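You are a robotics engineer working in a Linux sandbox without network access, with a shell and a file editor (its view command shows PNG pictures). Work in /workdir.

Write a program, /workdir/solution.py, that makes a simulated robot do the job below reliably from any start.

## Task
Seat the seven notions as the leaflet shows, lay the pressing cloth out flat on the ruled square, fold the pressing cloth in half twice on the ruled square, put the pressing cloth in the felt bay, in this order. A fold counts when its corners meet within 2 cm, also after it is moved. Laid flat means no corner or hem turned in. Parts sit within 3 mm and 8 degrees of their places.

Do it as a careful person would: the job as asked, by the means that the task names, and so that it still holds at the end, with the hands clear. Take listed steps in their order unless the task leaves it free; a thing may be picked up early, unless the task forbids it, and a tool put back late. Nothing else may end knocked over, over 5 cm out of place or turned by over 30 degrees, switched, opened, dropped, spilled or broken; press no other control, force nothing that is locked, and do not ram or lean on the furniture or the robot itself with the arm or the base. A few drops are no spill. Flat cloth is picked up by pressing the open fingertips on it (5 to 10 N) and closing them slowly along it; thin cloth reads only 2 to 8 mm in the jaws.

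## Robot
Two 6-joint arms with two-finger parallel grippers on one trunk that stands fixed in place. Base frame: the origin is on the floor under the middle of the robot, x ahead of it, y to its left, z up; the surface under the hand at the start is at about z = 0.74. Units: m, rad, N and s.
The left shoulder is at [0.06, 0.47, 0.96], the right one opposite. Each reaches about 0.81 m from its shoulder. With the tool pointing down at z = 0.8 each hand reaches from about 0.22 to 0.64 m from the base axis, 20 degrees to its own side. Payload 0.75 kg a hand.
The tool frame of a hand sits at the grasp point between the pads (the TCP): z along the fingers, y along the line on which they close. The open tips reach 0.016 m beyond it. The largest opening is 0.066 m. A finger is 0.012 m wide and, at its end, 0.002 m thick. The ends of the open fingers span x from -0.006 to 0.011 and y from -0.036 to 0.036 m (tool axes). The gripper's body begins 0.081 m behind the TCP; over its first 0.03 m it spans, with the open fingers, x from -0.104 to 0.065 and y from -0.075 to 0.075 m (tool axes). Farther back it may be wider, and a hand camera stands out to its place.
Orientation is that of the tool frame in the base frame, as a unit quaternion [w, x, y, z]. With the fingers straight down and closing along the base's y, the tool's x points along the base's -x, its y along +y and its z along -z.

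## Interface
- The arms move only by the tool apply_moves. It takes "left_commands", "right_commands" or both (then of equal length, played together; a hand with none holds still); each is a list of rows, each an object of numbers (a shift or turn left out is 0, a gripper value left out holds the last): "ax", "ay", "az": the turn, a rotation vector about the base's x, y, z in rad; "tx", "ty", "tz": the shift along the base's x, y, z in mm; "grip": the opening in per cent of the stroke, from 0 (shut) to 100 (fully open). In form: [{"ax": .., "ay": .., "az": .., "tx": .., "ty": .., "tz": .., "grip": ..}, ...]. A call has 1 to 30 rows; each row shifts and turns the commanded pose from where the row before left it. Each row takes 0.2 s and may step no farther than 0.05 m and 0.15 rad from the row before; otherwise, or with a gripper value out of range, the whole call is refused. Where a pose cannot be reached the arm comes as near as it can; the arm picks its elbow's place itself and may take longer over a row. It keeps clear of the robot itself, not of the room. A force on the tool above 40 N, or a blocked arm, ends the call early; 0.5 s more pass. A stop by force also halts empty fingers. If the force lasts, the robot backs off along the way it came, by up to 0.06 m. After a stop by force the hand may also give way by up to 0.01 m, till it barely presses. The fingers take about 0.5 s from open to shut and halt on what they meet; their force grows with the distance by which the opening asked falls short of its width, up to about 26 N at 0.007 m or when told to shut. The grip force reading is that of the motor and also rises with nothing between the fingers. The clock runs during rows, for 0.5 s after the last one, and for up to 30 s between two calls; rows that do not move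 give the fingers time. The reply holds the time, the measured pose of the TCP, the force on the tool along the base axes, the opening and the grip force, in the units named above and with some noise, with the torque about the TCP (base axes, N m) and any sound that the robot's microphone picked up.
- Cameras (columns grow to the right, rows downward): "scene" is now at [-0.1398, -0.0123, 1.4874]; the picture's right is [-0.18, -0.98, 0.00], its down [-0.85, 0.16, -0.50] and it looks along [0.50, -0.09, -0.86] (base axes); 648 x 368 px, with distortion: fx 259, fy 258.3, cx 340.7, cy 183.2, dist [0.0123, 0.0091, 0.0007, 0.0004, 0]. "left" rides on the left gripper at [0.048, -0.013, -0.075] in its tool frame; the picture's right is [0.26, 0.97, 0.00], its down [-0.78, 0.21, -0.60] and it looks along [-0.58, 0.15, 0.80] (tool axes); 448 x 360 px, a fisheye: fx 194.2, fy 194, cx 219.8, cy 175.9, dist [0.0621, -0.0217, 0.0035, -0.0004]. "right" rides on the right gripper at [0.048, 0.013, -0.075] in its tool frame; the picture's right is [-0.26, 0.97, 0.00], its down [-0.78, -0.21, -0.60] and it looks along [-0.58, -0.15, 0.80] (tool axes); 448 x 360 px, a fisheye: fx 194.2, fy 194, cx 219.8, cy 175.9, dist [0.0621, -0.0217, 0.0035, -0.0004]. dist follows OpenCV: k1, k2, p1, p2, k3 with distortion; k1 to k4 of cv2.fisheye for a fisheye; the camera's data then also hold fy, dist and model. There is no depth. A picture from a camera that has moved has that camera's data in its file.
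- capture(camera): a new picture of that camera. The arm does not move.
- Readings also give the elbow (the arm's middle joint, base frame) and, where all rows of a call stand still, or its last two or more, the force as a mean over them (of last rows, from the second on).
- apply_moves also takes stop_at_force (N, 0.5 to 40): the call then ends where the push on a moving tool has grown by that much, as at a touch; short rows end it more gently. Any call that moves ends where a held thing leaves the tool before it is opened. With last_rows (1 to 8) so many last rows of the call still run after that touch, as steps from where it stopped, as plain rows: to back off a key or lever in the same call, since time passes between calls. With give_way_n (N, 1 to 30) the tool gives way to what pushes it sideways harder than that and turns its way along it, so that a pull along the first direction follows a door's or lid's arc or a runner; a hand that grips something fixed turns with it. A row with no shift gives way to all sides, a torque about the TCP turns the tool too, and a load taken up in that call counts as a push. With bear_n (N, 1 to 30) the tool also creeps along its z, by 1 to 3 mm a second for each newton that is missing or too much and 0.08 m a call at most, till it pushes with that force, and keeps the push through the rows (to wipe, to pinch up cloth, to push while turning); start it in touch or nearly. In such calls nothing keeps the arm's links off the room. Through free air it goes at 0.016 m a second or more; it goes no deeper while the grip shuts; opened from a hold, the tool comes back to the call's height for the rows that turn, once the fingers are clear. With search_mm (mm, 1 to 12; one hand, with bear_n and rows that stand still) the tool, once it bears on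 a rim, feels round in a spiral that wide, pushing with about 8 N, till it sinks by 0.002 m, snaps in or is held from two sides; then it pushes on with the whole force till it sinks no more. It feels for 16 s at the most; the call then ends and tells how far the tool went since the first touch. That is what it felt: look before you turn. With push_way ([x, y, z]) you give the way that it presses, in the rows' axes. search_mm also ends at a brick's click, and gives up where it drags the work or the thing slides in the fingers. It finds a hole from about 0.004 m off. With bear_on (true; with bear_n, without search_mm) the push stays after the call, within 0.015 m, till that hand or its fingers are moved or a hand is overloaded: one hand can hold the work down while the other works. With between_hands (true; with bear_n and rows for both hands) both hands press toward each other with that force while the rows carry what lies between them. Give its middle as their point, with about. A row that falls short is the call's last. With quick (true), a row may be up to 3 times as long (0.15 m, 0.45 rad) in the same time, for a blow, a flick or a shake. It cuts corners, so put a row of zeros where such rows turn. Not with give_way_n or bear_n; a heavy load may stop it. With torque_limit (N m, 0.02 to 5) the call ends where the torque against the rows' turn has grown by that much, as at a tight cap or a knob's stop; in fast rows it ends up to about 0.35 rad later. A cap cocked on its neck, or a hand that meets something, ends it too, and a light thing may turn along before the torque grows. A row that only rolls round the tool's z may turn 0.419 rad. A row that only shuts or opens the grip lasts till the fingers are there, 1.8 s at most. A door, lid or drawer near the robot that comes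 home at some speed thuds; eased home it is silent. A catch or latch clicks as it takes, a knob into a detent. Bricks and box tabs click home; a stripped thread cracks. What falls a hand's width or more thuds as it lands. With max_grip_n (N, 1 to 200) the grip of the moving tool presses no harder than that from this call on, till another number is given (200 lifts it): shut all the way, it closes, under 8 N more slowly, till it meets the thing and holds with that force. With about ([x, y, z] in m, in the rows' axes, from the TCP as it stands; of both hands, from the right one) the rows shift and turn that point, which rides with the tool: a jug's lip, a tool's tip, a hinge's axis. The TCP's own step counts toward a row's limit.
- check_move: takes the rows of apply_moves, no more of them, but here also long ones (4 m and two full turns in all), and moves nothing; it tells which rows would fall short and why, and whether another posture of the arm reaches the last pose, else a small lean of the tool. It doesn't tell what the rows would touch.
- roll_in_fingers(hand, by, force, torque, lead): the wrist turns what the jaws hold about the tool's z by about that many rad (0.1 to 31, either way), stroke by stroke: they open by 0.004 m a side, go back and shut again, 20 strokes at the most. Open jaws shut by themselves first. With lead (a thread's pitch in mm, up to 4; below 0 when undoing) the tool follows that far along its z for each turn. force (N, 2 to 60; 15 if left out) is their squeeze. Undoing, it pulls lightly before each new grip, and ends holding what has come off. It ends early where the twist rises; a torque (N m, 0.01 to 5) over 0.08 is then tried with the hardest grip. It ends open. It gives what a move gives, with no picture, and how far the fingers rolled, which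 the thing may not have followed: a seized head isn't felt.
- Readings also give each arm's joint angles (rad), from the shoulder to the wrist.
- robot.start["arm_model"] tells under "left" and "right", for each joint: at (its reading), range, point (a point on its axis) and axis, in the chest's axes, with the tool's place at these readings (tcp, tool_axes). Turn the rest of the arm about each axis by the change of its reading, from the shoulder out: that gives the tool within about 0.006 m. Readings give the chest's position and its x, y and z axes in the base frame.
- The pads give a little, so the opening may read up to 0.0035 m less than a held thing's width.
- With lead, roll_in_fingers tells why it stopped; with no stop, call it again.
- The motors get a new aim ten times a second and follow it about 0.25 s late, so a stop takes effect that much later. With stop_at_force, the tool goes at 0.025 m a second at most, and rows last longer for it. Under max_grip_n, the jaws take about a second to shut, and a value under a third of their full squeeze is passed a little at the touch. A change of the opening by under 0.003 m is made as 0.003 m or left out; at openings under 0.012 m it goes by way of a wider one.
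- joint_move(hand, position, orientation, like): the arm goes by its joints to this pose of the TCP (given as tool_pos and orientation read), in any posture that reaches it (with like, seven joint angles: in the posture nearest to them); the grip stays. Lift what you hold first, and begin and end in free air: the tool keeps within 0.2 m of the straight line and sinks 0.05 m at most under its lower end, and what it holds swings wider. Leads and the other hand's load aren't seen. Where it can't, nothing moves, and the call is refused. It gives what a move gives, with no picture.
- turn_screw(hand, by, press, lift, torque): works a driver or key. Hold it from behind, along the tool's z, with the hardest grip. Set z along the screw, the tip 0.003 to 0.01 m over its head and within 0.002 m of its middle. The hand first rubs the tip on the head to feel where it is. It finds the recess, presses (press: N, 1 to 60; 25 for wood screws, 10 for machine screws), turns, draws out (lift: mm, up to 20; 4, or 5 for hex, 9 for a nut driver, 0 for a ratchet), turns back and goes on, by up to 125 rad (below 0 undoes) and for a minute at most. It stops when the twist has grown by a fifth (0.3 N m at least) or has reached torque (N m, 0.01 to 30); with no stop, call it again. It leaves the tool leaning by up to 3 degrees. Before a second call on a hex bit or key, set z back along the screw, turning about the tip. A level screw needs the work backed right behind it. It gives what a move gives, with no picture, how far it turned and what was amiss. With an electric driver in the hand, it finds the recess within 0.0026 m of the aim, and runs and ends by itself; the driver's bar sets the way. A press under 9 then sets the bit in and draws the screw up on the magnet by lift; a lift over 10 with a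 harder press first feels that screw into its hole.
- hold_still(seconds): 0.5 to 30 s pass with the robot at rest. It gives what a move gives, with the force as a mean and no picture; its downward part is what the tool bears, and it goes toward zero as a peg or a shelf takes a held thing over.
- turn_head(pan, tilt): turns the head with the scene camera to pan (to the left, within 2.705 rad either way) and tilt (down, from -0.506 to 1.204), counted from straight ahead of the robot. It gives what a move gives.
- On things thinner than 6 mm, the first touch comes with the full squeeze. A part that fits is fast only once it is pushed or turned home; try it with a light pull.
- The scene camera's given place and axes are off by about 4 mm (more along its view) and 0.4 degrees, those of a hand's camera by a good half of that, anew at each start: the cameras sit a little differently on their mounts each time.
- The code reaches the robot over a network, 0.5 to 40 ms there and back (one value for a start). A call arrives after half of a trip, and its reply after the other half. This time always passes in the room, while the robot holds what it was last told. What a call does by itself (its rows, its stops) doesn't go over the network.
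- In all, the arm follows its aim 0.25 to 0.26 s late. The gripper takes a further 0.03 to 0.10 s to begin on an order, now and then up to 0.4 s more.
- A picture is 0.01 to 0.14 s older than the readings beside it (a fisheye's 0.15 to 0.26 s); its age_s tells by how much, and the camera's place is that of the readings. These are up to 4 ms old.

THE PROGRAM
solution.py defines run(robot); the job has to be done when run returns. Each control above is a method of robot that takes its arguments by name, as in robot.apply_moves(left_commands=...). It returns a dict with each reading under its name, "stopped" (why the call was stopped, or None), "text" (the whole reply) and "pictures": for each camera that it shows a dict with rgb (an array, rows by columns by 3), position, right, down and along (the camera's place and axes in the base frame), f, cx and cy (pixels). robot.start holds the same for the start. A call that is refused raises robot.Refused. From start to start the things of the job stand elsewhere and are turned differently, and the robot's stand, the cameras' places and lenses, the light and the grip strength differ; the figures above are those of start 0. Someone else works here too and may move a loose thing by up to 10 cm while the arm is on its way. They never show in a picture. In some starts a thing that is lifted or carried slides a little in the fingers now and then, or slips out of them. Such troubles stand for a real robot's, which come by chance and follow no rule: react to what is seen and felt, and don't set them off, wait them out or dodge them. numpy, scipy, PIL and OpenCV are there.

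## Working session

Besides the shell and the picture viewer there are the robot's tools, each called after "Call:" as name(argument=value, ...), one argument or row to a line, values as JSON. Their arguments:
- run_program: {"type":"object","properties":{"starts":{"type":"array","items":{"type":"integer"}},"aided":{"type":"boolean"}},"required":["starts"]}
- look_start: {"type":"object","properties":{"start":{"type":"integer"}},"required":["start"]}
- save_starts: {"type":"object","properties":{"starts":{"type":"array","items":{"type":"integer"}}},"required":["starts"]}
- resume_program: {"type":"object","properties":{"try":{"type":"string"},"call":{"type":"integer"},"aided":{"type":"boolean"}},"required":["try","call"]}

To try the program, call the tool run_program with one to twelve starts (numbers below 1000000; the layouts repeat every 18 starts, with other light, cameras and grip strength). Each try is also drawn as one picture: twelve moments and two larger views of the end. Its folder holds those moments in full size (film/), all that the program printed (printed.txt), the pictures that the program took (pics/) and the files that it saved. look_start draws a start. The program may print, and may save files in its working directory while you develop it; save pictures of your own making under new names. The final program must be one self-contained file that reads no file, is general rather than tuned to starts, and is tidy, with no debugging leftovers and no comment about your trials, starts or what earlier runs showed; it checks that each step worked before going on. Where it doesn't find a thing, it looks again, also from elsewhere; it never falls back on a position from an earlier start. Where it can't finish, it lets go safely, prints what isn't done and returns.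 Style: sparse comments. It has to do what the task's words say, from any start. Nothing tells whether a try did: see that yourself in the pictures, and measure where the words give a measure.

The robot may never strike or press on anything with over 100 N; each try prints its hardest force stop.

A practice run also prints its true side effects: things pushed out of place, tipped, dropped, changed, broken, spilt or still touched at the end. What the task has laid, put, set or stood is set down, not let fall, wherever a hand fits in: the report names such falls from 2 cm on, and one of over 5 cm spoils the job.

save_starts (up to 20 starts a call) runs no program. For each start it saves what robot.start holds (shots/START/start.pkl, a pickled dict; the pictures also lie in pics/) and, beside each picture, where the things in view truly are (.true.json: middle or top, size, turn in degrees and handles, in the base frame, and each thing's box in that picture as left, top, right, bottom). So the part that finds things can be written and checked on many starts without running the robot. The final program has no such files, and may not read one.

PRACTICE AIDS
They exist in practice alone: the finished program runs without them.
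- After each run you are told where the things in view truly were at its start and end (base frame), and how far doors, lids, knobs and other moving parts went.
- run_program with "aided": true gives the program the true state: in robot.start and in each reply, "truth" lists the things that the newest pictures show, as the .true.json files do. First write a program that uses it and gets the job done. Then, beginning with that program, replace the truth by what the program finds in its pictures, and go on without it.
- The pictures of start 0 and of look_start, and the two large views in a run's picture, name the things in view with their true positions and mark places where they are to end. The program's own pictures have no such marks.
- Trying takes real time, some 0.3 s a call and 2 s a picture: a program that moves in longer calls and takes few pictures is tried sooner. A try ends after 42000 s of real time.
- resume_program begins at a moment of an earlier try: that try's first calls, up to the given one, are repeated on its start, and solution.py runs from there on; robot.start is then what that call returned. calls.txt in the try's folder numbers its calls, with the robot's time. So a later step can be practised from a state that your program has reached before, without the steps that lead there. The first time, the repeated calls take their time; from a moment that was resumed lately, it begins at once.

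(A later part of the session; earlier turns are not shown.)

View /workdir/view/a.png

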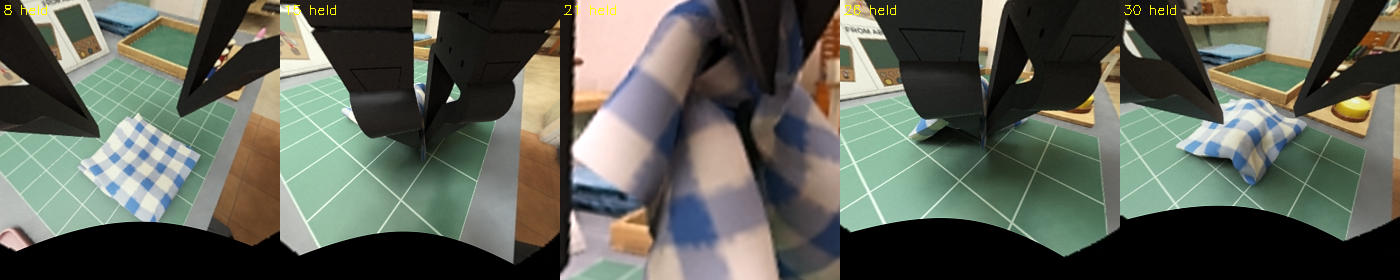

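```bash
cd /workdir && cat >> common.py <<'EOF'
def reset_strip(rig,home,ahead):
    L,R=rig.arms; left=np.cross(UP,ahead)
    for _ in range(2):
        T=own(rig); far,near=T[:2],T[2:]
        if far[0]@ahead<near[0]@ahead: far,near=near,far
        if min(length(T[0]-T[3]),length(T[1]-T[2]))>0.294: return
        f=far[np.argmin(far@ahead)]; n=near[np.argmax(near@ahead)]
        paths={}
        for arm,p,s in ((R,f,1),(L,n,-1)):
            off=-s*0.025*ahead+0.03*left
            paths[arm]=[fingertip(arm,at_height(q,TABLE)) for q in np.linspace(p+off,home+s*0.156*ahead+off,10)]
        hover(rig,{a:p[0] for a,p in paths.items()},0.0); draw_along(rig,paths)
EOF
cat > e73.py <<'EOF'
def body(robot):
    rig,L,R=resume(robot)
    cloth=survey(rig); c=cloth.sheet(); ahead=lengthwise(c); left=np.cross(UP,ahead); home=own(rig).mean(0)
    for i,q in enumerate(Q):
        K=dict(W=0.066,load=9,tilt=0.0,seed=0,rin=0.018,pace=0.005); K.update(q)
        T=own(rig); b=at_height(T.mean(0),TABLE); a=b+left*0.147
        cr=Crease(rig,a-left*0.006,b+left*(K['rin']-0.016))
        for arm,pose in cr.poses.items():
            p=pose([0,0,TIP]); t=turn(left*K['tilt']); cr.poses[arm]=Pose(p-t@p,t)*pose
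        hover(rig,cr.poses)
        if i==0: [look_on_mat(rig,x) for x in rig.arms]
        if K['seed']:
            press(rig,cr.poses,dict.fromkeys(rig.arms,0.042),K['load']); rig.grip(dict.fromkeys(rig.arms,0.042-K['seed']),4)
        gather(rig,cr.poses,K['W'],K['load'],K['pace']); d=(1e3*(own(rig)-T)@ahead).round()
        cr.carry((0,0.04)); free=(1e3*length(own(rig)-tip_of(R))).round()
        BRIEF.append(f"{list(q.values())} start {(1e3*abs((T-b)@ahead)).round()} draw {abs(d)} free {free} w {1e3*R.width:.1f}".replace('. ',' ').replace('.]',']'))
        cr.carry((0,0.006)); rig.let_go(rig.arms,0.05); lift(rig,L,R); reset_strip(rig,home,ahead)
    survey(rig); tell('end')
EOF
./p.sh e73.py 140 'Q=[dict(W=W,load=l,seed=s) for W,l,s in [(0.066,4,0),(0.042,4,0),(0.066,16,0),(0.042,16,0),(0.056,7,0.018),(0.036,7,0)]*2]'
```

```text
(no output)
```

Call:
resume_program(
  try="140_start1",
  call=608,
  aided=true,
)

```text
start 1: the program ran to its end; ended at 1698 s after 353 calls; force stops 0; side effects: none; picture: runs/155_start1/film.png
truly, at the start (base frame, m): blue cotton reel middle [0.292, 0.122, 0.764], turned 109.0 degrees; red cotton reel middle [0.392, 0.318, 0.764], turned -97.0 degrees; black cotton reel middle [0.354, 0.274, 0.764], turned 96.0 degrees; tailors thimble middle [0.338, 0.137, 0.755], turned -102.0 degrees; round tape measure middle [0.301, 0.314, 0.755], turned -97.0 degrees; little pincushion middle [0.29, 0.23, 0.763], turned -97.0 degrees; chalk pen middle [0.244, 0.203, 0.776], turned -31.0 degrees; pressing cloth middle [0.52, 0.291, 0.756], its own corners [[0.473, 0.396, 0.741], [0.46, 0.25, 0.74], [0.578, 0.237, 0.741], [0.589, 0.386, 0.741]], 30% lying open; ruled square top [0.4, -0.13, 0.74],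 turned -90.0 degrees; felt bay top [0.475, -0.465, 0.748], turned -90.0 degrees; pink notions tray middle [0.33, 0.23, 0.746], turned -97.0 degrees; leaflet middle [0.694, -0.098, 0.873], turned -96.0 degrees; patched orange t-shirt middle [0.756, 0.271, 0.778], its own corners (two of the hem, then the upper outer ends) [[0.786, 0.248, 0.745], [0.728, 0.259, 0.745], [0.661, 0.238, 0.745], [0.806, 0.314, 0.745]], the middle of its top edge [0.721, 0.275, 0.804], 17% lying open; mending basket middle [0.745, 0.265, 0.767], turned -90.0 degrees
truly, at the end (base frame, m): blue cotton reel middle [0.32, -0.377, 0.768], turned 31.0 degrees; red cotton reel middle [0.32, -0.437, 0.768], turned 97.0 degrees; black cotton reel middle [0.32, -0.496, 0.768], turned 45.0 degrees; tailors thimble middle [0.32, -0.557, 0.759], turned 141.0 degrees; round tape measure middle [0.261, -0.387, 0.759], turned -89.0 degrees; little pincushion middle [0.261, -0.472, 0.767], turned 156.0 degrees; chalk pen middle [0.262, -0.551, 0.78], turned -120.0 degrees; pressing cloth middle [0.411, -0.095, 0.744], its own corners [[0.559, -0.186, 0.741], [0.545, -0.157, 0.741], [0.252, -0.14, 0.743], [0.27, -0.156, 0.741]], 49% lying open; ruled square top [0.4, -0.13, 0.74], turned -90.0 degrees; felt bay top [0.473, -0.466, 0.748], turned -90.0 degrees; wooden fitting tray middle [0.408, -0.466, 0.758], turned -90.0 degrees; pink notions tray middle [0.33, 0.229, 0.746], turned -97.0 degrees
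[0.066, 4, 0] start [149 150 149 151] draw [23 12 22 26] free [114 125 134 129] w 3.1
[0.042, 4, 0] start [148 146 149 146] draw [15  1  7 24] free [127 146 141 120] w 1.8
[0.066, 16, 0] start [150 147 149 148] draw [25 14 30 41] free [122 128 122 110] w 2.9
[0.042, 16, 0] start [153 141 153 142] draw [16  3 17 26] free [138 154 134 117] w 2.1
[0.056, 7, 0.018] start [144 147 144 148] draw [20 12 26 29] free [117 128 123 124] w 3.1
[0.036, 7, 0] start [147 147 145 148] draw [ 9  6 11 26] free [135 152 137 123] w 1.8
[0.066, 4, 0] start [146 144 145 145] draw [24 13 27 31] free [114 126 123 119] w 3.4
[0.042, 4, 0] start [147 147 147 148] draw [29 15 25 28] free [116 130 127 126] w 2.1
[0.066, 16, 0] start [145 146 147 144] draw [44 12 30 43] free [101 127 119 102] w 2.6
[0.042, 16, 0] start [151 140 150 140] draw [22  1 13 27] free [137 150 135 114] w 1.8
[0.056, 7, 0.018] start [152 140 154 137] draw [34 21 23 25] free [132 126 125 106] w 8.6
[0.036, 7, 0] start [151 140 152 138] draw [24  5 15 17] free [131 152 136 119] w 1.8
353 end [[159,-56,1],[145,-27,1],[-148,-10,3],[-130,-26,1]] top 29 w [0.0, 0.0] gap [32, 24]
```

```bash
cd /workdir && cat > e75.py <<'EOF'
_pe=pinch_edge
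def body(robot):
    rig,L,R=resume(robot); home=None
    for i,q in enumerate(Q):
        K=dict(load=7,th=0.001,arch=0.024,bite=0.057,fe=0.021); K.update(q)
        cloth=survey(rig); c=cloth.sheet(); ahead=lengthwise(c); left=np.cross(UP,ahead); page=Page(rig,ahead)
        T=own(rig); T=T[np.argsort(T@ahead)]; home=T[2:].mean(0) if home is None else home
        near={L:at_height(c[0].p,TABLE),R:at_height(T[0],TABLE)}; Page.ARCH=K['arch']; Page.FROM_END=K['fe']
        n0=[0]
        def pe(rig,spots,bite,shut,lean,load,th):
            r=_pe(rig,spots,K['bite'],shut,lean,K['load'],K['th']); n0[0]=[a.force.round().tolist() for a in rig.arms]; return True
        globals()['pinch_edge']=pe
        T0=own(rig); arched=page.raise_end(near); d=(1e3*(own(rig)-T0)@ahead).round()
        page.take(arched); [l.update(tag='held',spot=arched[R]+0.02*ahead) for l in LOG[-1:]]
        w=[round(1e3*a.width,1) for a in rig.arms]
        rig.move({a:a.pose.shifted(UP*0.004-ahead*0.02) for a in rig.arms},0.004)
        T=own(rig); T=T[np.argsort(T@ahead)]
        BRIEF.append(f"{list(q.values())} F {n0[0]} moved {d} w {w} over {(1e3*(T[:2]-tip_of(R))).round().tolist()}".replace('.0','').replace('. ',' '))
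        rig.let_go(rig.arms,0.016,2); rig.move({a:[a.pose.shifted(s) for s in (-0.035*page.inward[a]+UP*0.004,-0.04*page.inward[a]+UP*0.07)] for a in rig.arms},0.008)
        T=own(rig); f=T[np.argsort(T@ahead)][2:].mean(0)
        paths={a:[fingertip(a,at_height(p+left*y-0.03*ahead,TABLE)) for p in np.linspace(f,home,8)] for a,y in ((R,0.075),)}
        rig.park(L); draw_along(rig,paths)
    survey(rig); tell('end')
EOF
./p.sh e75.py 140 'Q=[dict(load=l,th=t) for l,t in [(2,0.001),(4,0.001),(2,0.002),(4,0.0),(3,0.0015),(1,0.002)]]'
```

```text
(no output)
```

Call:
resume_program(
  try="140_start1",
  call=608,
  aided=true,
)

```text
start 1: the program ran to its end; ended at 1429 s after 287 calls; force stops 0; side effects: none; picture: runs/156_start1/film.png
truly, at the start (base frame, m): blue cotton reel middle [0.292, 0.122, 0.764], turned 109.0 degrees; red cotton reel middle [0.392, 0.318, 0.764], turned -97.0 degrees; black cotton reel middle [0.354, 0.274, 0.764], turned 96.0 degrees; tailors thimble middle [0.338, 0.137, 0.755], turned -102.0 degrees; round tape measure middle [0.301, 0.314, 0.755], turned -97.0 degrees; little pincushion middle [0.29, 0.23, 0.763], turned -97.0 degrees; chalk pen middle [0.244, 0.203, 0.776], turned -31.0 degrees; pressing cloth middle [0.52, 0.291, 0.756], its own corners [[0.473, 0.396, 0.741], [0.46, 0.25, 0.74], [0.578, 0.237, 0.741], [0.589, 0.386, 0.741]], 30% lying open; ruled square top [0.4, -0.13, 0.74], turned -90.0 degrees; felt bay top [0.475, -0.465, 0.748], turned -90.0 degrees; pink notions tray middle [0.33, 0.23, 0.746], turned -97.0 degrees; leaflet middle [0.694, -0.098, 0.873], turned -96.0 degrees; patched orange t-shirt middle [0.756, 0.271, 0.778], its own corners (two of the hem, then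 the upper outer ends) [[0.786, 0.248, 0.745], [0.728, 0.259, 0.745], [0.661, 0.238, 0.745], [0.806, 0.314, 0.745]], the middle of its top edge [0.721, 0.275, 0.804], 17% lying open; mending basket middle [0.745, 0.265, 0.767], turned -90.0 degrees
truly, at the end (base frame, m): blue cotton reel middle [0.32, -0.377, 0.768], turned 31.0 degrees; red cotton reel middle [0.32, -0.437, 0.768], turned 97.0 degrees; black cotton reel middle [0.32, -0.496, 0.768], turned 45.0 degrees; tailors thimble middle [0.32, -0.557, 0.759], turned 141.0 degrees; round tape measure middle [0.261, -0.387, 0.759], turned -89.0 degrees; little pincushion middle [0.261, -0.472, 0.767], turned 156.0 degrees; chalk pen middle [0.262, -0.551, 0.78], turned -120.0 degrees; pressing cloth middle [0.429, -0.072, 0.743], its own corners [[0.569, -0.167, 0.741], [0.57, -0.162, 0.741], [0.301, -0.115, 0.741], [0.283, -0.124, 0.745]], 51% lying open; ruled square top [0.4, -0.13, 0.74], turned -90.0 degrees; felt bay top [0.473, -0.466, 0.748], turned -90.0 degrees; wooden fitting tray middle [0.408, -0.466, 0.758], turned -90.0 degrees; pink notions tray middle [0.33, 0.229, 0.746], turned -97.0 degrees
[2, 001] F [[-5, 7, 6], [-5, -2, 8]] moved [-3 -2 10  8.] w [1.8, 1.8] over [[-31, -19, 2], [-22, -13, 5]]
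[4, 001] F [[-7, 7, 8], [-7, -4, 10]] moved [-2 -2 13  8.] w [1.8, 1.8] over [[-34, -17, 2], [-31, -10, -15]]
[2, 002] F [[-5, 7, 7], [-7, -4, 8]] moved [-15 -15   4  -2.] w [2.3, 2.1] over [[-37, -2, -14], [-36, -9, -5]]
[4, 0] F [[-6, 6, 8], [-8, -5, 10]] moved [-2 -2 12 11.] w [1.8, 2.1] over [[-34, -16, 13], [-30, -9, 8]]
[3, 0015] F [[-2, 4, 4], [-10, -7, 13]] moved [-8 -8  8 10.] w [1.8, 1.8] over [[-30, -20, 9], [-24, -9, 3]]
[1, 002] F [[-6, 6, 6], [-1, 0, 3]] moved [-5 -5 34 21.] w [2.1, 1.8] over [[-32, -15, 9], [1, 0, -2]]
287 end [[169,-37,1],[170,-32,1],[-99,15,1],[-117,6,5]] top 17 w [16.4, 0.0] gap [5, 20]
```

Call:
resume_program(
  try="140_start11",
  call=611,
  aided=true,
)

```text
start 11: the program ran to its end; ended at 1439 s after 286 calls; force stops 0; side effects: none; picture: runs/157_start11/film.png
truly, at the start (base frame, m): blue cotton reel middle [0.467, 0.17, 0.764], turned -87.0 degrees; red cotton reel middle [0.444, 0.344, 0.764], turned 172.0 degrees; black cotton reel middle [0.424, 0.225, 0.764], turned -81.0 degrees; tailors thimble middle [0.491, 0.253, 0.755], turned -68.0 degrees; round tape measure middle [0.346, 0.37, 0.755], turned 33.0 degrees; little pincushion middle [0.398, 0.175, 0.763], turned 92.0 degrees; chalk pen middle [0.521, 0.198, 0.772], turned 148.0 degrees; pressing cloth middle [0.62, 0.341, 0.756], its own corners [[0.573, 0.446, 0.741], [0.56, 0.3, 0.74], [0.678, 0.287, 0.741], [0.689, 0.436, 0.741]], 30% lying open; ruled square top [0.5, -0.08, 0.74], turned -90.0 degrees; felt bay top [0.575, -0.415, 0.748], turned -90.0 degrees; pink notions tray middle [0.412, 0.264, 0.746], turned -87.0 degrees
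truly, at the end (base frame, m): blue cotton reel middle [0.418, -0.325, 0.768], turned -159.0 degrees; red cotton reel middle [0.417, -0.385, 0.768], turned 36.0 degrees; black cotton reel middle [0.418, -0.445, 0.768], turned -145.0 degrees; tailors thimble middle [0.417, -0.506, 0.759], turned 178.0 degrees; round tape measure middle [0.359, -0.335, 0.759], turned -92.0 degrees; little pincushion middle [0.358, -0.42, 0.767], turned 28.0 degrees; chalk pen middle [0.358, -0.5, 0.78], turned 57.0 degrees; pressing cloth middle [0.493, -0.042, 0.743], its own corners [[0.647, -0.116, 0.747], [0.65, -0.106, 0.741], [0.352, -0.116, 0.745], [0.352, -0.105, 0.744]], 51% lying open; ruled square top [0.5, -0.08, 0.74], turned -90.0 degrees; felt bay top [0.571, -0.415, 0.748], turned -90.0 degrees; wooden fitting tray middle [0.506, -0.415, 0.758], turned -90.0 degrees; pink notions tray middle [0.412, 0.264, 0.746], turned -87.0 degrees
[2, 001] F [[-5, 4, 6], [-5, -2, 7]] moved [-1 -2 12 12.] w [1.9, 1.9] over [[-32, -8, -5], [-31, -24, -7]]
[4, 001] F [[1, 0, 1], [3, 1, 0]] moved [-3 -3 13 12.] w [2.5, 1.5] over [[-29, -4, 2], [-23, -5, 3]]
[2, 002] F [[-1, 2, -0], [1, 2, -0]] moved [-7 -7  5  7.] w [8.7, 2.2] over [[-24, -6, -3], [-22, -8, 5]]
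[4, 0] F [[-7, 6, 8], [-8, -4, 9]] moved [-1 -2 18 20.] w [2.2, 2.2] over [[-12, -9, 7], [-9, -13, 11]]
[3, 0015] F [[-10, 8, 8], [-7, -5, 11]] moved [-4 -4 11  8.] w [1.9, 1.9] over [[-30, -5, -4], [-27, -21, -7]]
[1, 002] F [[3, -3, -2], [2, 2, 1]] moved [-8 -7 13 12.] w [2.5, 1.9] over [[-22, -18, -3], [-15, -15, 11]]
286 end [[147,-36,7],[150,-26,1],[-148,-36,5],[-148,-25,4]] top 19 w [15.8, 0.0] gap [12, 11]
```

```bash
cd /workdir && python3 hw2.py 156,157 0.05 6; grep -c "force on" runs/15[67]*/log.txt
```

```text
runs/156_start1/log.txt:1
runs/157_start11/log.txt:0
```

View /workdir/view/a.png

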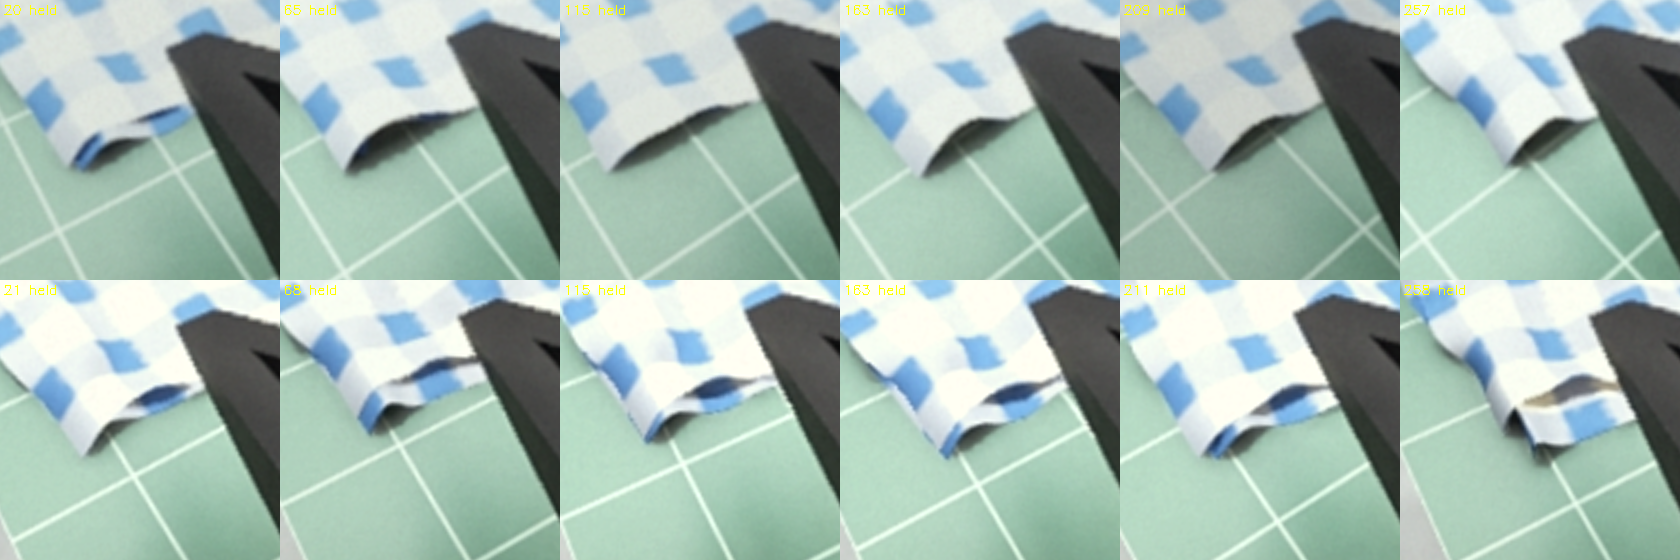

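```bash
cd /workdir && grep -H "== call.*flat" runs/140_*/log.txt runs/139_*/log.txt; cat > e76.py <<'EOF'
K=dict(bias=0.006,grab=0.0045,W=0.042,load=7,first=1); K.update(Q)
_be=ClothMap.band_edge
ClothMap.band_edge=lambda s,*a:_be(s,*a)+s.mat.R[:,0]*K['bias']
def body(robot):
    rig,L,R=resume(robot)
    if K['first']:
        first_fold(rig,survey(rig)); c=survey(rig); tell('f1'); turn_strip(rig,c)
    cloth=survey(rig); mark(rig,'turned'); c=cloth.sheet(); ahead=lengthwise(c); left=np.cross(UP,ahead)
    T=own(rig); b=at_height(T.mean(0),TABLE); a=b+left*(((c[0].p+c[3].p)/2-b)@left); tell('strip')
    Crease.WIDTH=K['W']; Crease.DROP=0.159-K['W']/2
    b=look_down(rig,b,ahead).hem_near(b,left); LOG[-1].update(tag='held',spot=b); BRIEF.append(f'hem {mm(b)}')
    cr=Crease(rig,a,b+left*(K['grab']-0.0116))
    hover(rig,cr.poses); [look_on_mat(rig,x) for x in rig.arms]
    press(rig,cr.poses,dict.fromkeys(rig.arms,K['W']),K['load']); keep('held',rig.look(R))
    rig.grip(dict.fromkeys(rig.arms,0.02),4); keep('held',rig.look(R))
    rig.grip(dict.fromkeys(rig.arms,0.0),4) or rig.grip(dict.fromkeys(rig.arms,0.0),2); keep('held',rig.look(R)); tell('shut')
    cr.carry((0,0.04)); keep('held',rig.look(R)); tell('up')
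    cr.lay(); survey(rig); tell('laid'); mark(rig,'f2')
    side_look(rig,own(rig).mean(0)-[0.07,0.0,0]); LOG[-1]['spot']=own(rig).mean(0)-[0.03,0.0,0]
EOF
./p.sh e76.py 140 'Q={}'
```

```text
runs/140_start0/log.txt:== call 601 t 908.0 flat
runs/140_start1/log.txt:== call 575 t 884.2 flat
runs/140_start11/log.txt:== call 577 t 882.3 flat
runs/140_start16/log.txt:== call 647 t 996.9 flat
runs/140_start7/log.txt:== call 595 t 915.7 flat
runs/139_start5/log.txt:== call 91 t 932.5 flat
runs/139_start5/log.txt:== call 196 t 1139.5 flat
```

Call:
resume_program(
  try="140_start1",
  call=575,
  aided=true,
)

```text
start 1: the program ran to its end; ended at 1045 s after 75 calls; force stops 0; side effects: none; picture: runs/158_start1/film.png
truly, at the start (base frame, m): blue cotton reel middle [0.292, 0.122, 0.764], turned 109.0 degrees; red cotton reel middle [0.392, 0.318, 0.764], turned -97.0 degrees; black cotton reel middle [0.354, 0.274, 0.764], turned 96.0 degrees; tailors thimble middle [0.338, 0.137, 0.755], turned -102.0 degrees; round tape measure middle [0.301, 0.314, 0.755], turned -97.0 degrees; little pincushion middle [0.29, 0.23, 0.763], turned -97.0 degrees; chalk pen middle [0.244, 0.203, 0.776], turned -31.0 degrees; pressing cloth middle [0.52, 0.291, 0.756], its own corners [[0.473, 0.396, 0.741], [0.46, 0.25, 0.74], [0.578, 0.237, 0.741], [0.589, 0.386, 0.741]], 30% lying open; ruled square top [0.4, -0.13, 0.74], turned -90.0 degrees; felt bay top [0.475, -0.465, 0.748], turned -90.0 degrees; pink notions tray middle [0.33, 0.23, 0.746], turned -97.0 degrees; leaflet middle [0.694, -0.098, 0.873], turned -96.0 degrees; patched orange t-shirt middle [0.756, 0.271, 0.778], its own corners (two of the hem, then the upper outer ends)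 [[0.786, 0.248, 0.745], [0.728, 0.259, 0.745], [0.661, 0.238, 0.745], [0.806, 0.314, 0.745]], the middle of its top edge [0.721, 0.275, 0.804], 17% lying open; mending basket middle [0.745, 0.265, 0.767], turned -90.0 degrees
truly, at the end (base frame, m): blue cotton reel middle [0.32, -0.377, 0.768], turned 31.0 degrees; red cotton reel middle [0.32, -0.437, 0.768], turned 97.0 degrees; black cotton reel middle [0.32, -0.496, 0.768], turned 45.0 degrees; tailors thimble middle [0.32, -0.557, 0.759], turned 141.0 degrees; round tape measure middle [0.261, -0.387, 0.759], turned -89.0 degrees; little pincushion middle [0.261, -0.472, 0.767], turned 156.0 degrees; chalk pen middle [0.262, -0.551, 0.78], turned -120.0 degrees; pressing cloth middle [0.324, -0.08, 0.746], its own corners [[0.413, -0.138, 0.749], [0.384, -0.144, 0.743], [0.391, -0.141, 0.741], [0.387, -0.118, 0.741]], 28% lying open; ruled square top [0.4, -0.13, 0.74], turned -90.0 degrees; felt bay top [0.473, -0.466, 0.748], turned -90.0 degrees; wooden fitting tray middle [0.408, -0.466, 0.758], turned -90.0 degrees; leaflet middle [0.694, -0.098, 0.873], turned -96.0 degrees; pink notions tray middle [0.33, 0.229, 0.746], turned -97.0 degrees
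26 f1 [[5,159,7],[12,154,1],[-1,-147,2],[-9,-137,4]] top 19 w [29.6, 30.4] gap [10, 12]
36 strip [[169,-25,7],[166,-32,1],[-135,-35,2],[-125,-25,5]] top 15 w [0.0, 0.0] gap [9, 14]
hem [19, -42, 0]
59 shut [[155,-25,7],[151,-37,1],[-113,-37,3],[-108,-20,3]] top 27 w [2.6, 1.8] gap [14, 17]
62 up [[139,-28,7],[139,-40,1],[-104,-37,3],[-98,-21,4]] top 57 w [1.8, 1.8] gap [13, 17]
71 laid [[13,-8,9],[-16,-14,3],[-9,-11,1],[-13,12,1]] top 33 w [30.4, 30.4] gap 33
```

Call:
resume_program(
  try="140_start11",
  call=577,
  aided=true,
)

```text
start 11: the program ran to its end; ended at 1039 s after 76 calls; force stops 0; side effects: none; picture: runs/159_start11/film.png
truly, at the start (base frame, m): blue cotton reel middle [0.467, 0.17, 0.764], turned -87.0 degrees; red cotton reel middle [0.444, 0.344, 0.764], turned 172.0 degrees; black cotton reel middle [0.424, 0.225, 0.764], turned -81.0 degrees; tailors thimble middle [0.491, 0.253, 0.755], turned -68.0 degrees; round tape measure middle [0.346, 0.37, 0.755], turned 33.0 degrees; little pincushion middle [0.398, 0.175, 0.763], turned 92.0 degrees; chalk pen middle [0.521, 0.198, 0.772], turned 148.0 degrees; pressing cloth middle [0.62, 0.341, 0.756], its own corners [[0.573, 0.446, 0.741], [0.56, 0.3, 0.74], [0.678, 0.287, 0.741], [0.689, 0.436, 0.741]], 30% lying open; ruled square top [0.5, -0.08, 0.74], turned -90.0 degrees; felt bay top [0.575, -0.415, 0.748], turned -90.0 degrees; pink notions tray middle [0.412, 0.264, 0.746], turned -87.0 degrees
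truly, at the end (base frame, m): blue cotton reel middle [0.418, -0.325, 0.768], turned -159.0 degrees; red cotton reel middle [0.417, -0.385, 0.768], turned 36.0 degrees; black cotton reel middle [0.418, -0.445, 0.768], turned -145.0 degrees; tailors thimble middle [0.417, -0.506, 0.759], turned 178.0 degrees; round tape measure middle [0.359, -0.335, 0.759], turned -92.0 degrees; little pincushion middle [0.358, -0.42, 0.767], turned 28.0 degrees; chalk pen middle [0.358, -0.5, 0.78], turned 57.0 degrees; pressing cloth middle [0.43, -0.04, 0.744], its own corners [[0.505, -0.109, 0.751], [0.506, -0.097, 0.742], [0.507, -0.113, 0.741], [0.482, -0.128, 0.741]], 29% lying open; ruled square top [0.5, -0.08, 0.74], turned -90.0 degrees; felt bay top [0.571, -0.415, 0.748], turned -90.0 degrees; wooden fitting tray middle [0.506, -0.415, 0.758], turned -90.0 degrees; pink notions tray middle [0.412, 0.264, 0.746], turned -87.0 degrees; leaflet middle [0.834, -0.084, 0.873], turned -99.0 degrees
26 f1 [[9,131,7],[2,128,1],[-7,-166,1],[-6,-169,2]] top 12 w [29.5, 30.4] gap [9, 3]
38 strip [[143,-34,7],[142,-25,1],[-155,-32,1],[-157,-33,2]] top 13 w [0.0, 0.0] gap [10, 2]
hem [-7, -35, 0]
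60 shut [[130,-29,7],[126,-24,1],[-137,-35,1],[-137,-33,2]] top 21 w [2.8, 2.5] gap [8, 2]
63 up [[113,-31,7],[112,-25,1],[-130,-37,1],[-130,-35,2]] top 54 w [2.8, 2.5] gap [8, 2]
72 laid [[5,-29,11],[6,-17,2],[7,-33,1],[-18,-48,1]] top 25 w [30.1, 29.8] gap 39
```

```bash
cd /workdir && sed -i 's/float(sys.argv\[2\]) if len(sys.argv)>2 else 0.08,280/(0.1 if "side" in v.tag else float(sys.argv[2])),260/' hw2.py; python3 hw2.py 158,159 0.05 6
```

```text
(no output)
```

View /workdir/view/a.png

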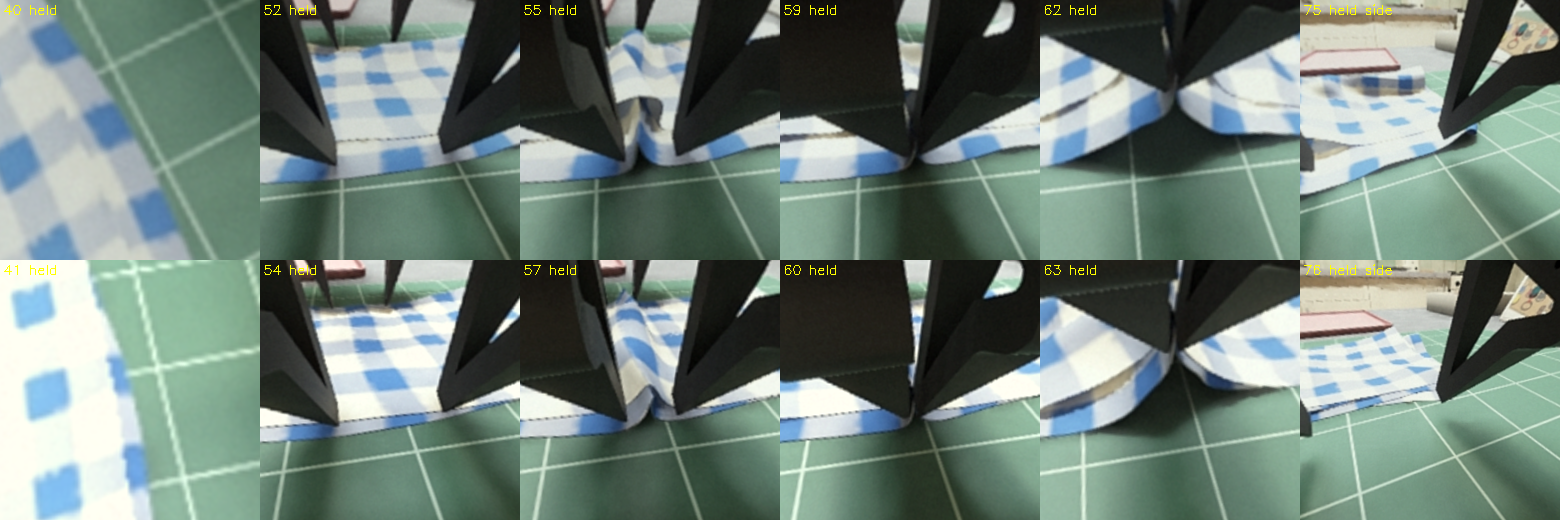

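```bash
cd /workdir && cat > e76.py <<'EOF'
K=dict(bias=0.0,grab=0.0045,W=0.042,load=7,first=0,lin=0.0,back=(0.38,0.2),taut=0.002,sweep=0.012,loud=1); K.update(Q)
_be=ClothMap.band_edge
ClothMap.band_edge=lambda s,*a:_be(s,*a)+s.mat.R[:,0]*K['bias']
def body(robot):
    rig,L,R=resume(robot)
    if K['first']:
        first_fold(rig,survey(rig)); c=survey(rig); tell('f1'); turn_strip(rig,c)
    cloth=survey(rig); mark(rig,'turned'); c=cloth.sheet(); ahead=lengthwise(c); left=np.cross(UP,ahead)
    T=own(rig); b=at_height(T.mean(0),TABLE); a=b+left*(((c[0].p+c[3].p)/2-b)@left); tell('strip')
    Crease.WIDTH=K['W']; drop=Crease.DROP=0.159-K['W']/2
    b=look_down(rig,b,ahead).hem_near(b,left)
    cr=Crease(rig,a-left*K['lin'],b+left*(K['grab']-0.0116))
    hover(rig,cr.poses); [look_on_mat(rig,x) for x in rig.arms]
    gather(rig,cr.poses,K['W'],K['load']); 
    def see(tag):
        if K['loud']: tell(tag); BRIEF[-1]+=f' {mm(tip_of(L))} {mm(tip_of(R))}'; keep('held '+tag,rig.look(R),spot=(own(rig).mean(0)+tip_of(R))/2)
    cr.carry((0,0.04)); see('up')
    cr.carry((0,drop+0.02),(cr.start,drop+0.025,K['back'][0])); rig.pause(1.0); see('hang')
    path=[(0.0,drop+0.007),(0.4,drop-0.011),(0.55,drop-0.027),(0.71,0.6*drop),(0.86,0.33*drop),(0.96,0.018),(1.0,0.012)]
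    S=[(cr.start+(cr.finish-cr.start)*t,z,np.interp(t,[0.5,1],K['back'])) for t,z in path]
    for part in ((S[:3],S[3:4],S[4:5],S[5:]) if K['loud'] else (S,)): cr.carry(*part); see('lay')
    rig.let_go(rig.arms,0.03,5)
    rig.move({x:[x.pose.shifted(UP*z-cr.ahead*K['sweep']) for z in (0.04,0.1)] for x in rig.arms},0.015)
    survey(rig); tell('laid'); mark(rig,'f2')
EOF
./p.sh e76.py 159 'Q={}'
```

```text
(no output)
```

Call:
resume_program(
  try="159_start11",
  call=615,
  aided=true,
)

```text
start 11: the program ran to its end; ended at 1037 s after 42 calls; force stops 0; side effects: none; picture: runs/160_start11/film.png
truly, at the start (base frame, m): blue cotton reel middle [0.467, 0.17, 0.764], turned -87.0 degrees; red cotton reel middle [0.444, 0.344, 0.764], turned 172.0 degrees; black cotton reel middle [0.424, 0.225, 0.764], turned -81.0 degrees; tailors thimble middle [0.491, 0.253, 0.755], turned -68.0 degrees; round tape measure middle [0.346, 0.37, 0.755], turned 33.0 degrees; little pincushion middle [0.398, 0.175, 0.763], turned 92.0 degrees; chalk pen middle [0.521, 0.198, 0.772], turned 148.0 degrees; pressing cloth middle [0.62, 0.341, 0.756], its own corners [[0.573, 0.446, 0.741], [0.56, 0.3, 0.74], [0.678, 0.287, 0.741], [0.689, 0.436, 0.741]], 30% lying open; ruled square top [0.5, -0.08, 0.74], turned -90.0 degrees; felt bay top [0.575, -0.415, 0.748], turned -90.0 degrees; pink notions tray middle [0.412, 0.264, 0.746], turned -87.0 degrees
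truly, at the end (base frame, m): blue cotton reel middle [0.418, -0.325, 0.768], turned -159.0 degrees; red cotton reel middle [0.417, -0.385, 0.768], turned 36.0 degrees; black cotton reel middle [0.418, -0.445, 0.768], turned -145.0 degrees; tailors thimble middle [0.417, -0.506, 0.759], turned 178.0 degrees; round tape measure middle [0.359, -0.335, 0.759], turned -92.0 degrees; little pincushion middle [0.358, -0.42, 0.767], turned 28.0 degrees; chalk pen middle [0.358, -0.5, 0.78], turned 57.0 degrees; pressing cloth middle [0.427, -0.037, 0.744], its own corners [[0.503, -0.106, 0.751], [0.504, -0.097, 0.741], [0.501, -0.11, 0.741], [0.484, -0.118, 0.741]], 28% lying open; ruled square top [0.5, -0.08, 0.74], turned -90.0 degrees; felt bay top [0.571, -0.415, 0.748], turned -90.0 degrees; wooden fitting tray middle [0.506, -0.415, 0.758], turned -90.0 degrees; pink notions tray middle [0.412, 0.264, 0.746], turned -87.0 degrees
3 strip [[143,-34,7],[142,-25,1],[-155,-32,1],[-157,-33,2]] top 13 w [0.0, 0.0] gap [10, 2]
19 up [[112,-33,11],[114,-30,1],[-130,-40,1],[-126,-39,2]] top 55 w [1.5, 1.9] gap [10, 4] [-8, 101, 36] [-9, -27, 38]
23 hang [[195,-12,41],[170,-16,38],[163,-37,31],[163,-36,50]] top 187 w [1.5, 1.9] gap 41 [162, 99, 167] [162, -24, 168]
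26 lay [[64,-24,2],[62,-21,1],[58,-34,1],[32,-38,1]] top 124 w [1.5, 1.9] gap 34 [2, 104, 107] [-3, -25, 108]
29 lay [[38,-27,5],[38,-24,1],[34,-36,1],[14,-41,1]] top 104 w [1.5, 1.9] gap 29 [-44, 103, 87] [-47, -25, 89]
32 lay [[22,-27,14],[23,-22,1],[20,-35,1],[1,-40,1]] top 70 w [1.5, 1.9] gap 28 [-89, 105, 50] [-89, -23, 55]
35 lay [[2,-26,10],[4,-18,1],[1,-31,1],[-17,-38,1]] top 32 w [1.5, 1.9] gap 29 [-128, 105, 16] [-131, -24, 16]
42 laid [[3,-26,11],[4,-17,1],[1,-30,1],[-16,-38,1]] top 24 w [30.4, 30.1] gap 29
```

```bash
cd /workdir && sed -i 's/,260)/,400)/' hw2.py; python3 hw2.py 160 0.11 3
```

```text
(no output)
```

View /workdir/view/a.png

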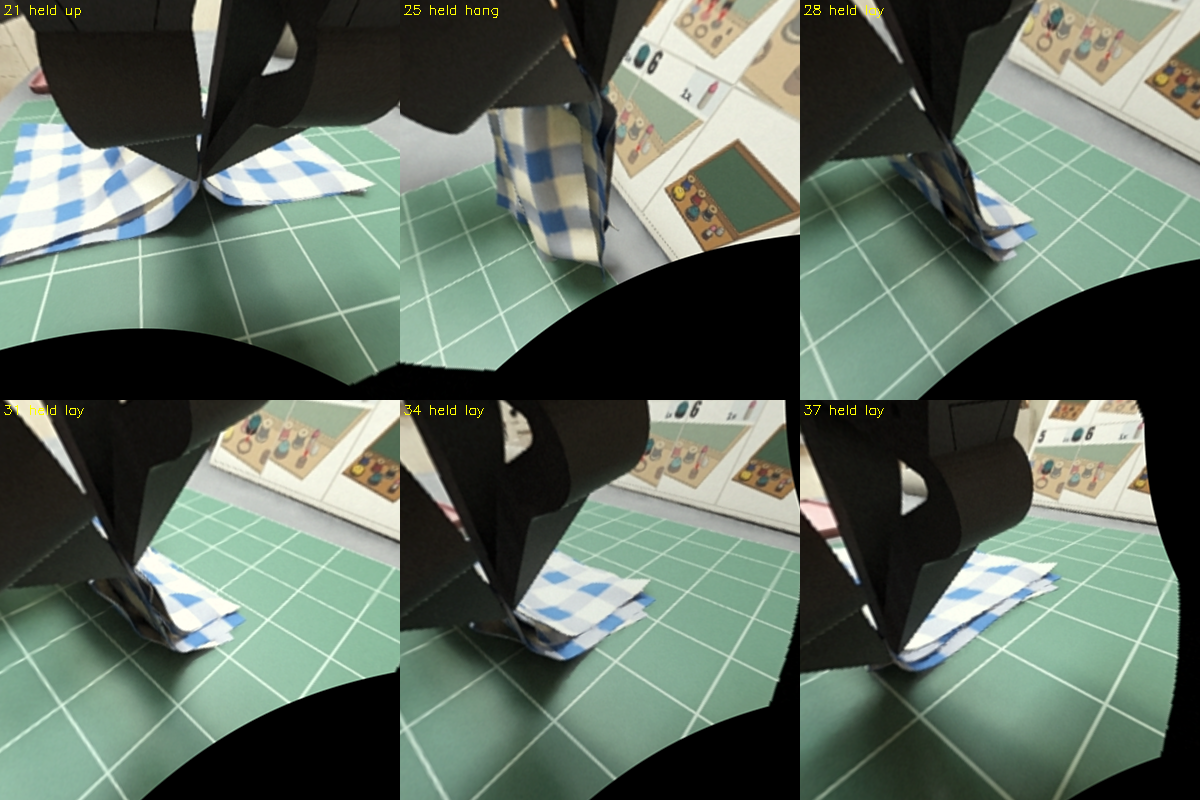

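```bash
cd /workdir && cat > t_arch.py <<'EOF'
from dev import *
ims=[]
for r in ('145','146','147','156','157'):
    V=views(r)
    for u,v in zip(V,V[1:]):
        if not(u.tag.startswith('L take')): continue
        P=tpos(v,'pressing cloth','own_corners'); P=P[np.argsort(P[:,0])]; ahead=unit(at_height(P[2:].mean(0)-P[:2].mean(0),0)); left=np.cross(UP,ahead)
        for w,way,p in ((v,left,P[0]),(u,-left,P[0]+0.145*left)):
            c=ClothMap(w,w.mat,0.001); pts=c.plan.points[c.mask]; pts=pts[length(pts-p)<0.04]; d=pts@unit(2*ahead+way); tip=pts[d<d.min()+0.0015].mean(0)
            if w is v: print(r,v.call,v.sure,(1e3*(P[:2]-tip)@np.c_[ahead,left]).round().tolist())
            im=np.clip(c.plan.draw(w),0,255).astype(np.uint8); im[c.mask&~ndimage.binary_erosion(c.mask)]=(255,255,0); dots(im,c.plan.index(tip),1,(255,0,0),1.5)
            i=c.plan.index(p+0.02*ahead).astype(int); ims.append(big(im[i[1]-45:i[1]+45,i[0]-35:i[0]+35][::-1,::-1],2))
show('a',montage(ims[::2][:10]+ims[1::2][:10],10,1.0))
EOF
python3 t_arch.py
```

```text
145 56 True [[-0.0, -3.0], [10.0, -5.0]]
146 29 True [[-1.0, -8.0], [1.0, -5.0]]
147 28 True [[-1.0, -2.0], [2.0, -2.0]]
156 20 True [[-2.0, -3.0], [2.0, -6.0]]
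156 65 True [[-0.0, -8.0], [9.0, -5.0]]
156 115 True [[-0.0, -3.0], [10.0, 0.0]]
156 163 True [[1.0, -3.0], [4.0, 1.0]]
156 209 True [[-0.0, -3.0], [-1.0, 3.0]]
156 257 True [[-1.0, -6.0], [16.0, 2.0]]
157 21 True [[-0.0, -4.0], [1.0, -2.0]]
157 68 True [[-1.0, 1.0], [-1.0, -7.0]]
157 115 True [[0.0, -1.0], [0.0, -3.0]]
157 163 True [[-1.0, 0.0], [0.0, -4.0]]
157 211 True [[-0.0, -3.0], [5.0, -5.0]]
157 258 True [[-0.0, -9.0], [5.0, -22.0]]
```

View /workdir/view/a.png

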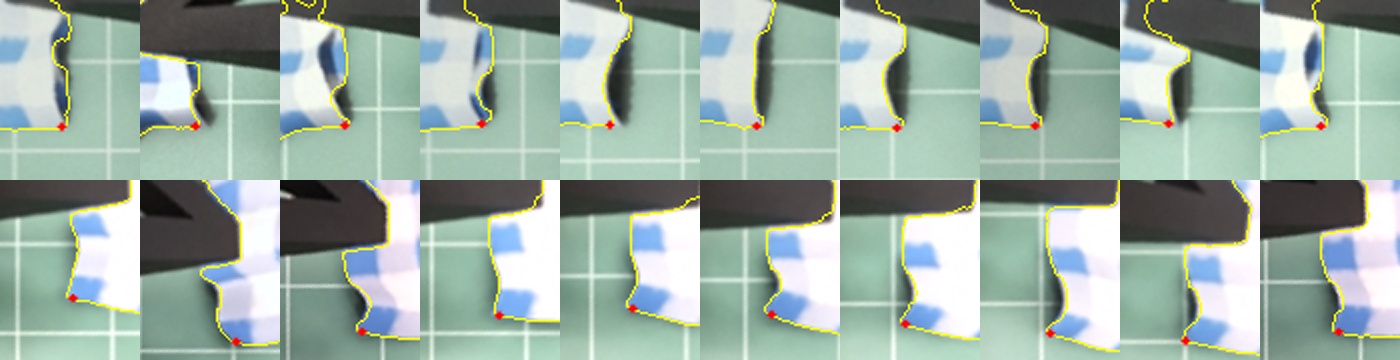

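```bash
cd /workdir && python3 - <<'EOF'
import re
p='src/h_fold.py'; s=open(p).read()
s=s.replace("TWO_LAYERS = 0.001","TWO_LAYERS = 0.0005").replace("FROM_END = 0.021","FROM_END = 0.016")
a=s.index("    def raise_end(self, near):"); b=s.index("        rig.move(at(-0.016, 0.009), 0.02)")
s=s[:a]+'''    def raise_end(self, near):
        """Arches the end, which then stays clear of the mat."""
        rig = self.rig
        spots = {arm: (near[arm] + 0.014 * way, self.ahead, bearing(way)) for arm, way in self.inward.items()}
        pinch_edge(rig, spots, 0.057, self.ARCH, 0.55, 4.0, TWO_LAYERS)
        rig.move({arm: arm.pose.shifted(UP * 0.004) for arm in rig.arms}, 0.004)
        rig.let_go(rig.arms, self.ARCH + 0.02, 2)
        lift(rig, *rig.arms)

    def take(self, near):
        rig, near = self.rig, {arm: p + 0.014 * self.ahead for arm, p in near.items()}

        def at(depth, z, width=OPENING):
            return {arm: self.leaning(arm, near[arm] + self.FROM_END * self.ahead + depth * way + UP * z,
                                      np.interp(width, [0.01, OPENING], [self.SHUT_LEAN, self.LEANS[arm.name]]), width)
                    for arm, way in self.inward.items()}

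        hover(rig, at(-0.02, 0))
        for arm, way in self.inward.items():
            tip = close_map(rig, arm).outermost(near[arm], unit(2 * self.ahead + way), 0.04)
            if tip is None:
                return False
            near[arm] = at_height(tip - 0.003 * way, TABLE)
'''+s[b:]
s=s.replace("ends[arm] = far[arm] + shift + depth * way - ahead * ((tip - near[arm] - shift) @ ahead - 0.005)",
"overhang = np.clip(CLOTH - 0.002 - (far[arm] + shift - tip) @ ahead, 0.008, 0.035)\n            ends[arm] = far[arm] + shift + depth * way - ahead * (overhang - 0.004)")
s=s.replace('''    arched = page.raise_end(near)
    return arched is not None and page.take(arched) and''','''    page.raise_end(near)
    return page.take(near) and''')
open(p,'w').write(s)
p='src/d_cloth_sight.py'; s=open(p).read()
s=s.replace('''    def hem_near(self, p''','''    def outermost(self, p, inward, within):
        near = self.plan.points[self.mask & (length(self.plan.points - p) < within)]
        return near[near @ inward < (near @ inward).min() + 0.0015].mean(0) if len(near) > 50 else None

    def hem_near(self, p''')
open(p,'w').write(s)
p='e75.py'; s=open(p).read()
s=s.replace("arched=page.raise_end(near)","page.raise_end(near); arched=near").replace("fe=0.021","fe=0.016").replace("load=7,th=0.001","load=4,th=0.0005").replace("F {n0[0]} ","")
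s=s.replace("[l.update(tag='held',spot=arched[R]+0.02*ahead) for l in LOG[-1:]]","pass").replace("        T=own(rig); T=T[np.argsort(T@ahead)]\n        BRIEF","        keep('held',rig.look(R),spot=tip_of(R)); T=own(rig); T=T[np.argsort(T@ahead)]\n        BRIEF")
open(p,'w').write(s)
p='e70.py'; s=open(p).read()
s=s.replace("say('raise_end',lambda e:[mm(p)[:2] for p in e.values()],Page); ","")
open(p,'w').write(s)
EOF
sed -i 's/,400)/,int(sys.argv[4]) if len(sys.argv)>4 else 220)/' hw2.py; ./p.sh e75.py 140 'Q=[{}]*5'
```

```text
(no output)
```

Call:
resume_program(
  try="140_start7",
  call=628,
  aided=true,
)

```text
start 7: the program ran to its end; ended at 1391 s after 248 calls; force stops 0; side effects: none; picture: runs/161_start7/film.png
truly, at the start (base frame, m): blue cotton reel middle [0.395, 0.175, 0.764], turned -127.0 degrees; red cotton reel middle [0.454, 0.154, 0.76], turned 123.0 degrees; black cotton reel middle [0.283, 0.157, 0.764], turned -37.0 degrees; tailors thimble middle [0.269, 0.211, 0.755], turned -139.0 degrees; round tape measure middle [0.269, 0.373, 0.755], turned -46.0 degrees; little pincushion middle [0.379, 0.358, 0.763], turned 43.0 degrees; chalk pen middle [0.339, 0.217, 0.776], turned 13.0 degrees; pressing cloth middle [0.519, 0.341, 0.756], its own corners [[0.473, 0.446, 0.741], [0.46, 0.3, 0.74], [0.577, 0.287, 0.741], [0.589, 0.436, 0.741]], 30% lying open; ruled square top [0.4, -0.08, 0.74], turned -90.0 degrees; felt bay top [0.475, -0.415, 0.748], turned -90.0 degrees; pink notions tray middle [0.325, 0.265, 0.746], turned -90.0 degrees; patched orange t-shirt middle [0.756, 0.321, 0.778], its own corners (two of the hem, then the upper outer ends) [[0.786, 0.298, 0.745], [0.728, 0.309, 0.745], [0.661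, 0.289, 0.745], [0.806, 0.364, 0.745]], the middle of its top edge [0.721, 0.325, 0.804], 17% lying open; leaflet middle [0.746, -0.087, 0.873], turned -104.0 degrees; mending basket middle [0.745, 0.315, 0.767], turned -90.0 degrees; wooden fitting tray middle [0.41, -0.415, 0.758], turned -90.0 degrees
truly, at the end (base frame, m): blue cotton reel middle [0.319, -0.325, 0.768], turned 174.0 degrees; red cotton reel middle [0.32, -0.384, 0.768], turned 3.0 degrees; black cotton reel middle [0.32, -0.445, 0.768], turned -144.0 degrees; tailors thimble middle [0.32, -0.506, 0.759], turned 100.0 degrees; round tape measure middle [0.26, -0.336, 0.759], turned -90.0 degrees; little pincushion middle [0.261, -0.42, 0.767], turned -49.0 degrees; chalk pen middle [0.261, -0.5, 0.78], turned -73.0 degrees; pressing cloth middle [0.42, -0.027, 0.742], its own corners [[0.565, -0.118, 0.749], [0.562, -0.117, 0.741], [0.274, -0.075, 0.743], [0.273, -0.079, 0.744]], 51% lying open; ruled square top [0.4, -0.08, 0.74], turned -90.0 degrees; felt bay top [0.473, -0.414, 0.748], turned -90.0 degrees; wooden fitting tray middle [0.408, -0.415, 0.758], turned -90.0 degrees; pink notions tray middle [0.325, 0.265, 0.746], turned -90.0 degrees
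[] moved [-2 -2 12 13.] w [2.1, 2.1] over [[-22, -19, 14], [-8, -11, 8]]
[] moved [-1 -2  6  7.] w [1.9, 2.4] over [[-16, -17, 15], [-8, -10, 9]]
[] moved [-1 -1 11 11.] w [1.9, 2.5] over [[-20, -17, 14], [-5, -10, 8]]
[] moved [-3 -3  7 10.] w [2.5, 2.5] over [[-21, -18, 16], [-10, -13, 11]]
[] moved [-1 -2  4  8.] w [2.2, 2.2] over [[-18, -15, 13], [-14, -10, 8]]
248 end [[165,-38,9],[162,-37,1],[-126,5,3],[-127,1,4]] top 14 w [16.3, 0.0] gap [8, 4]
```

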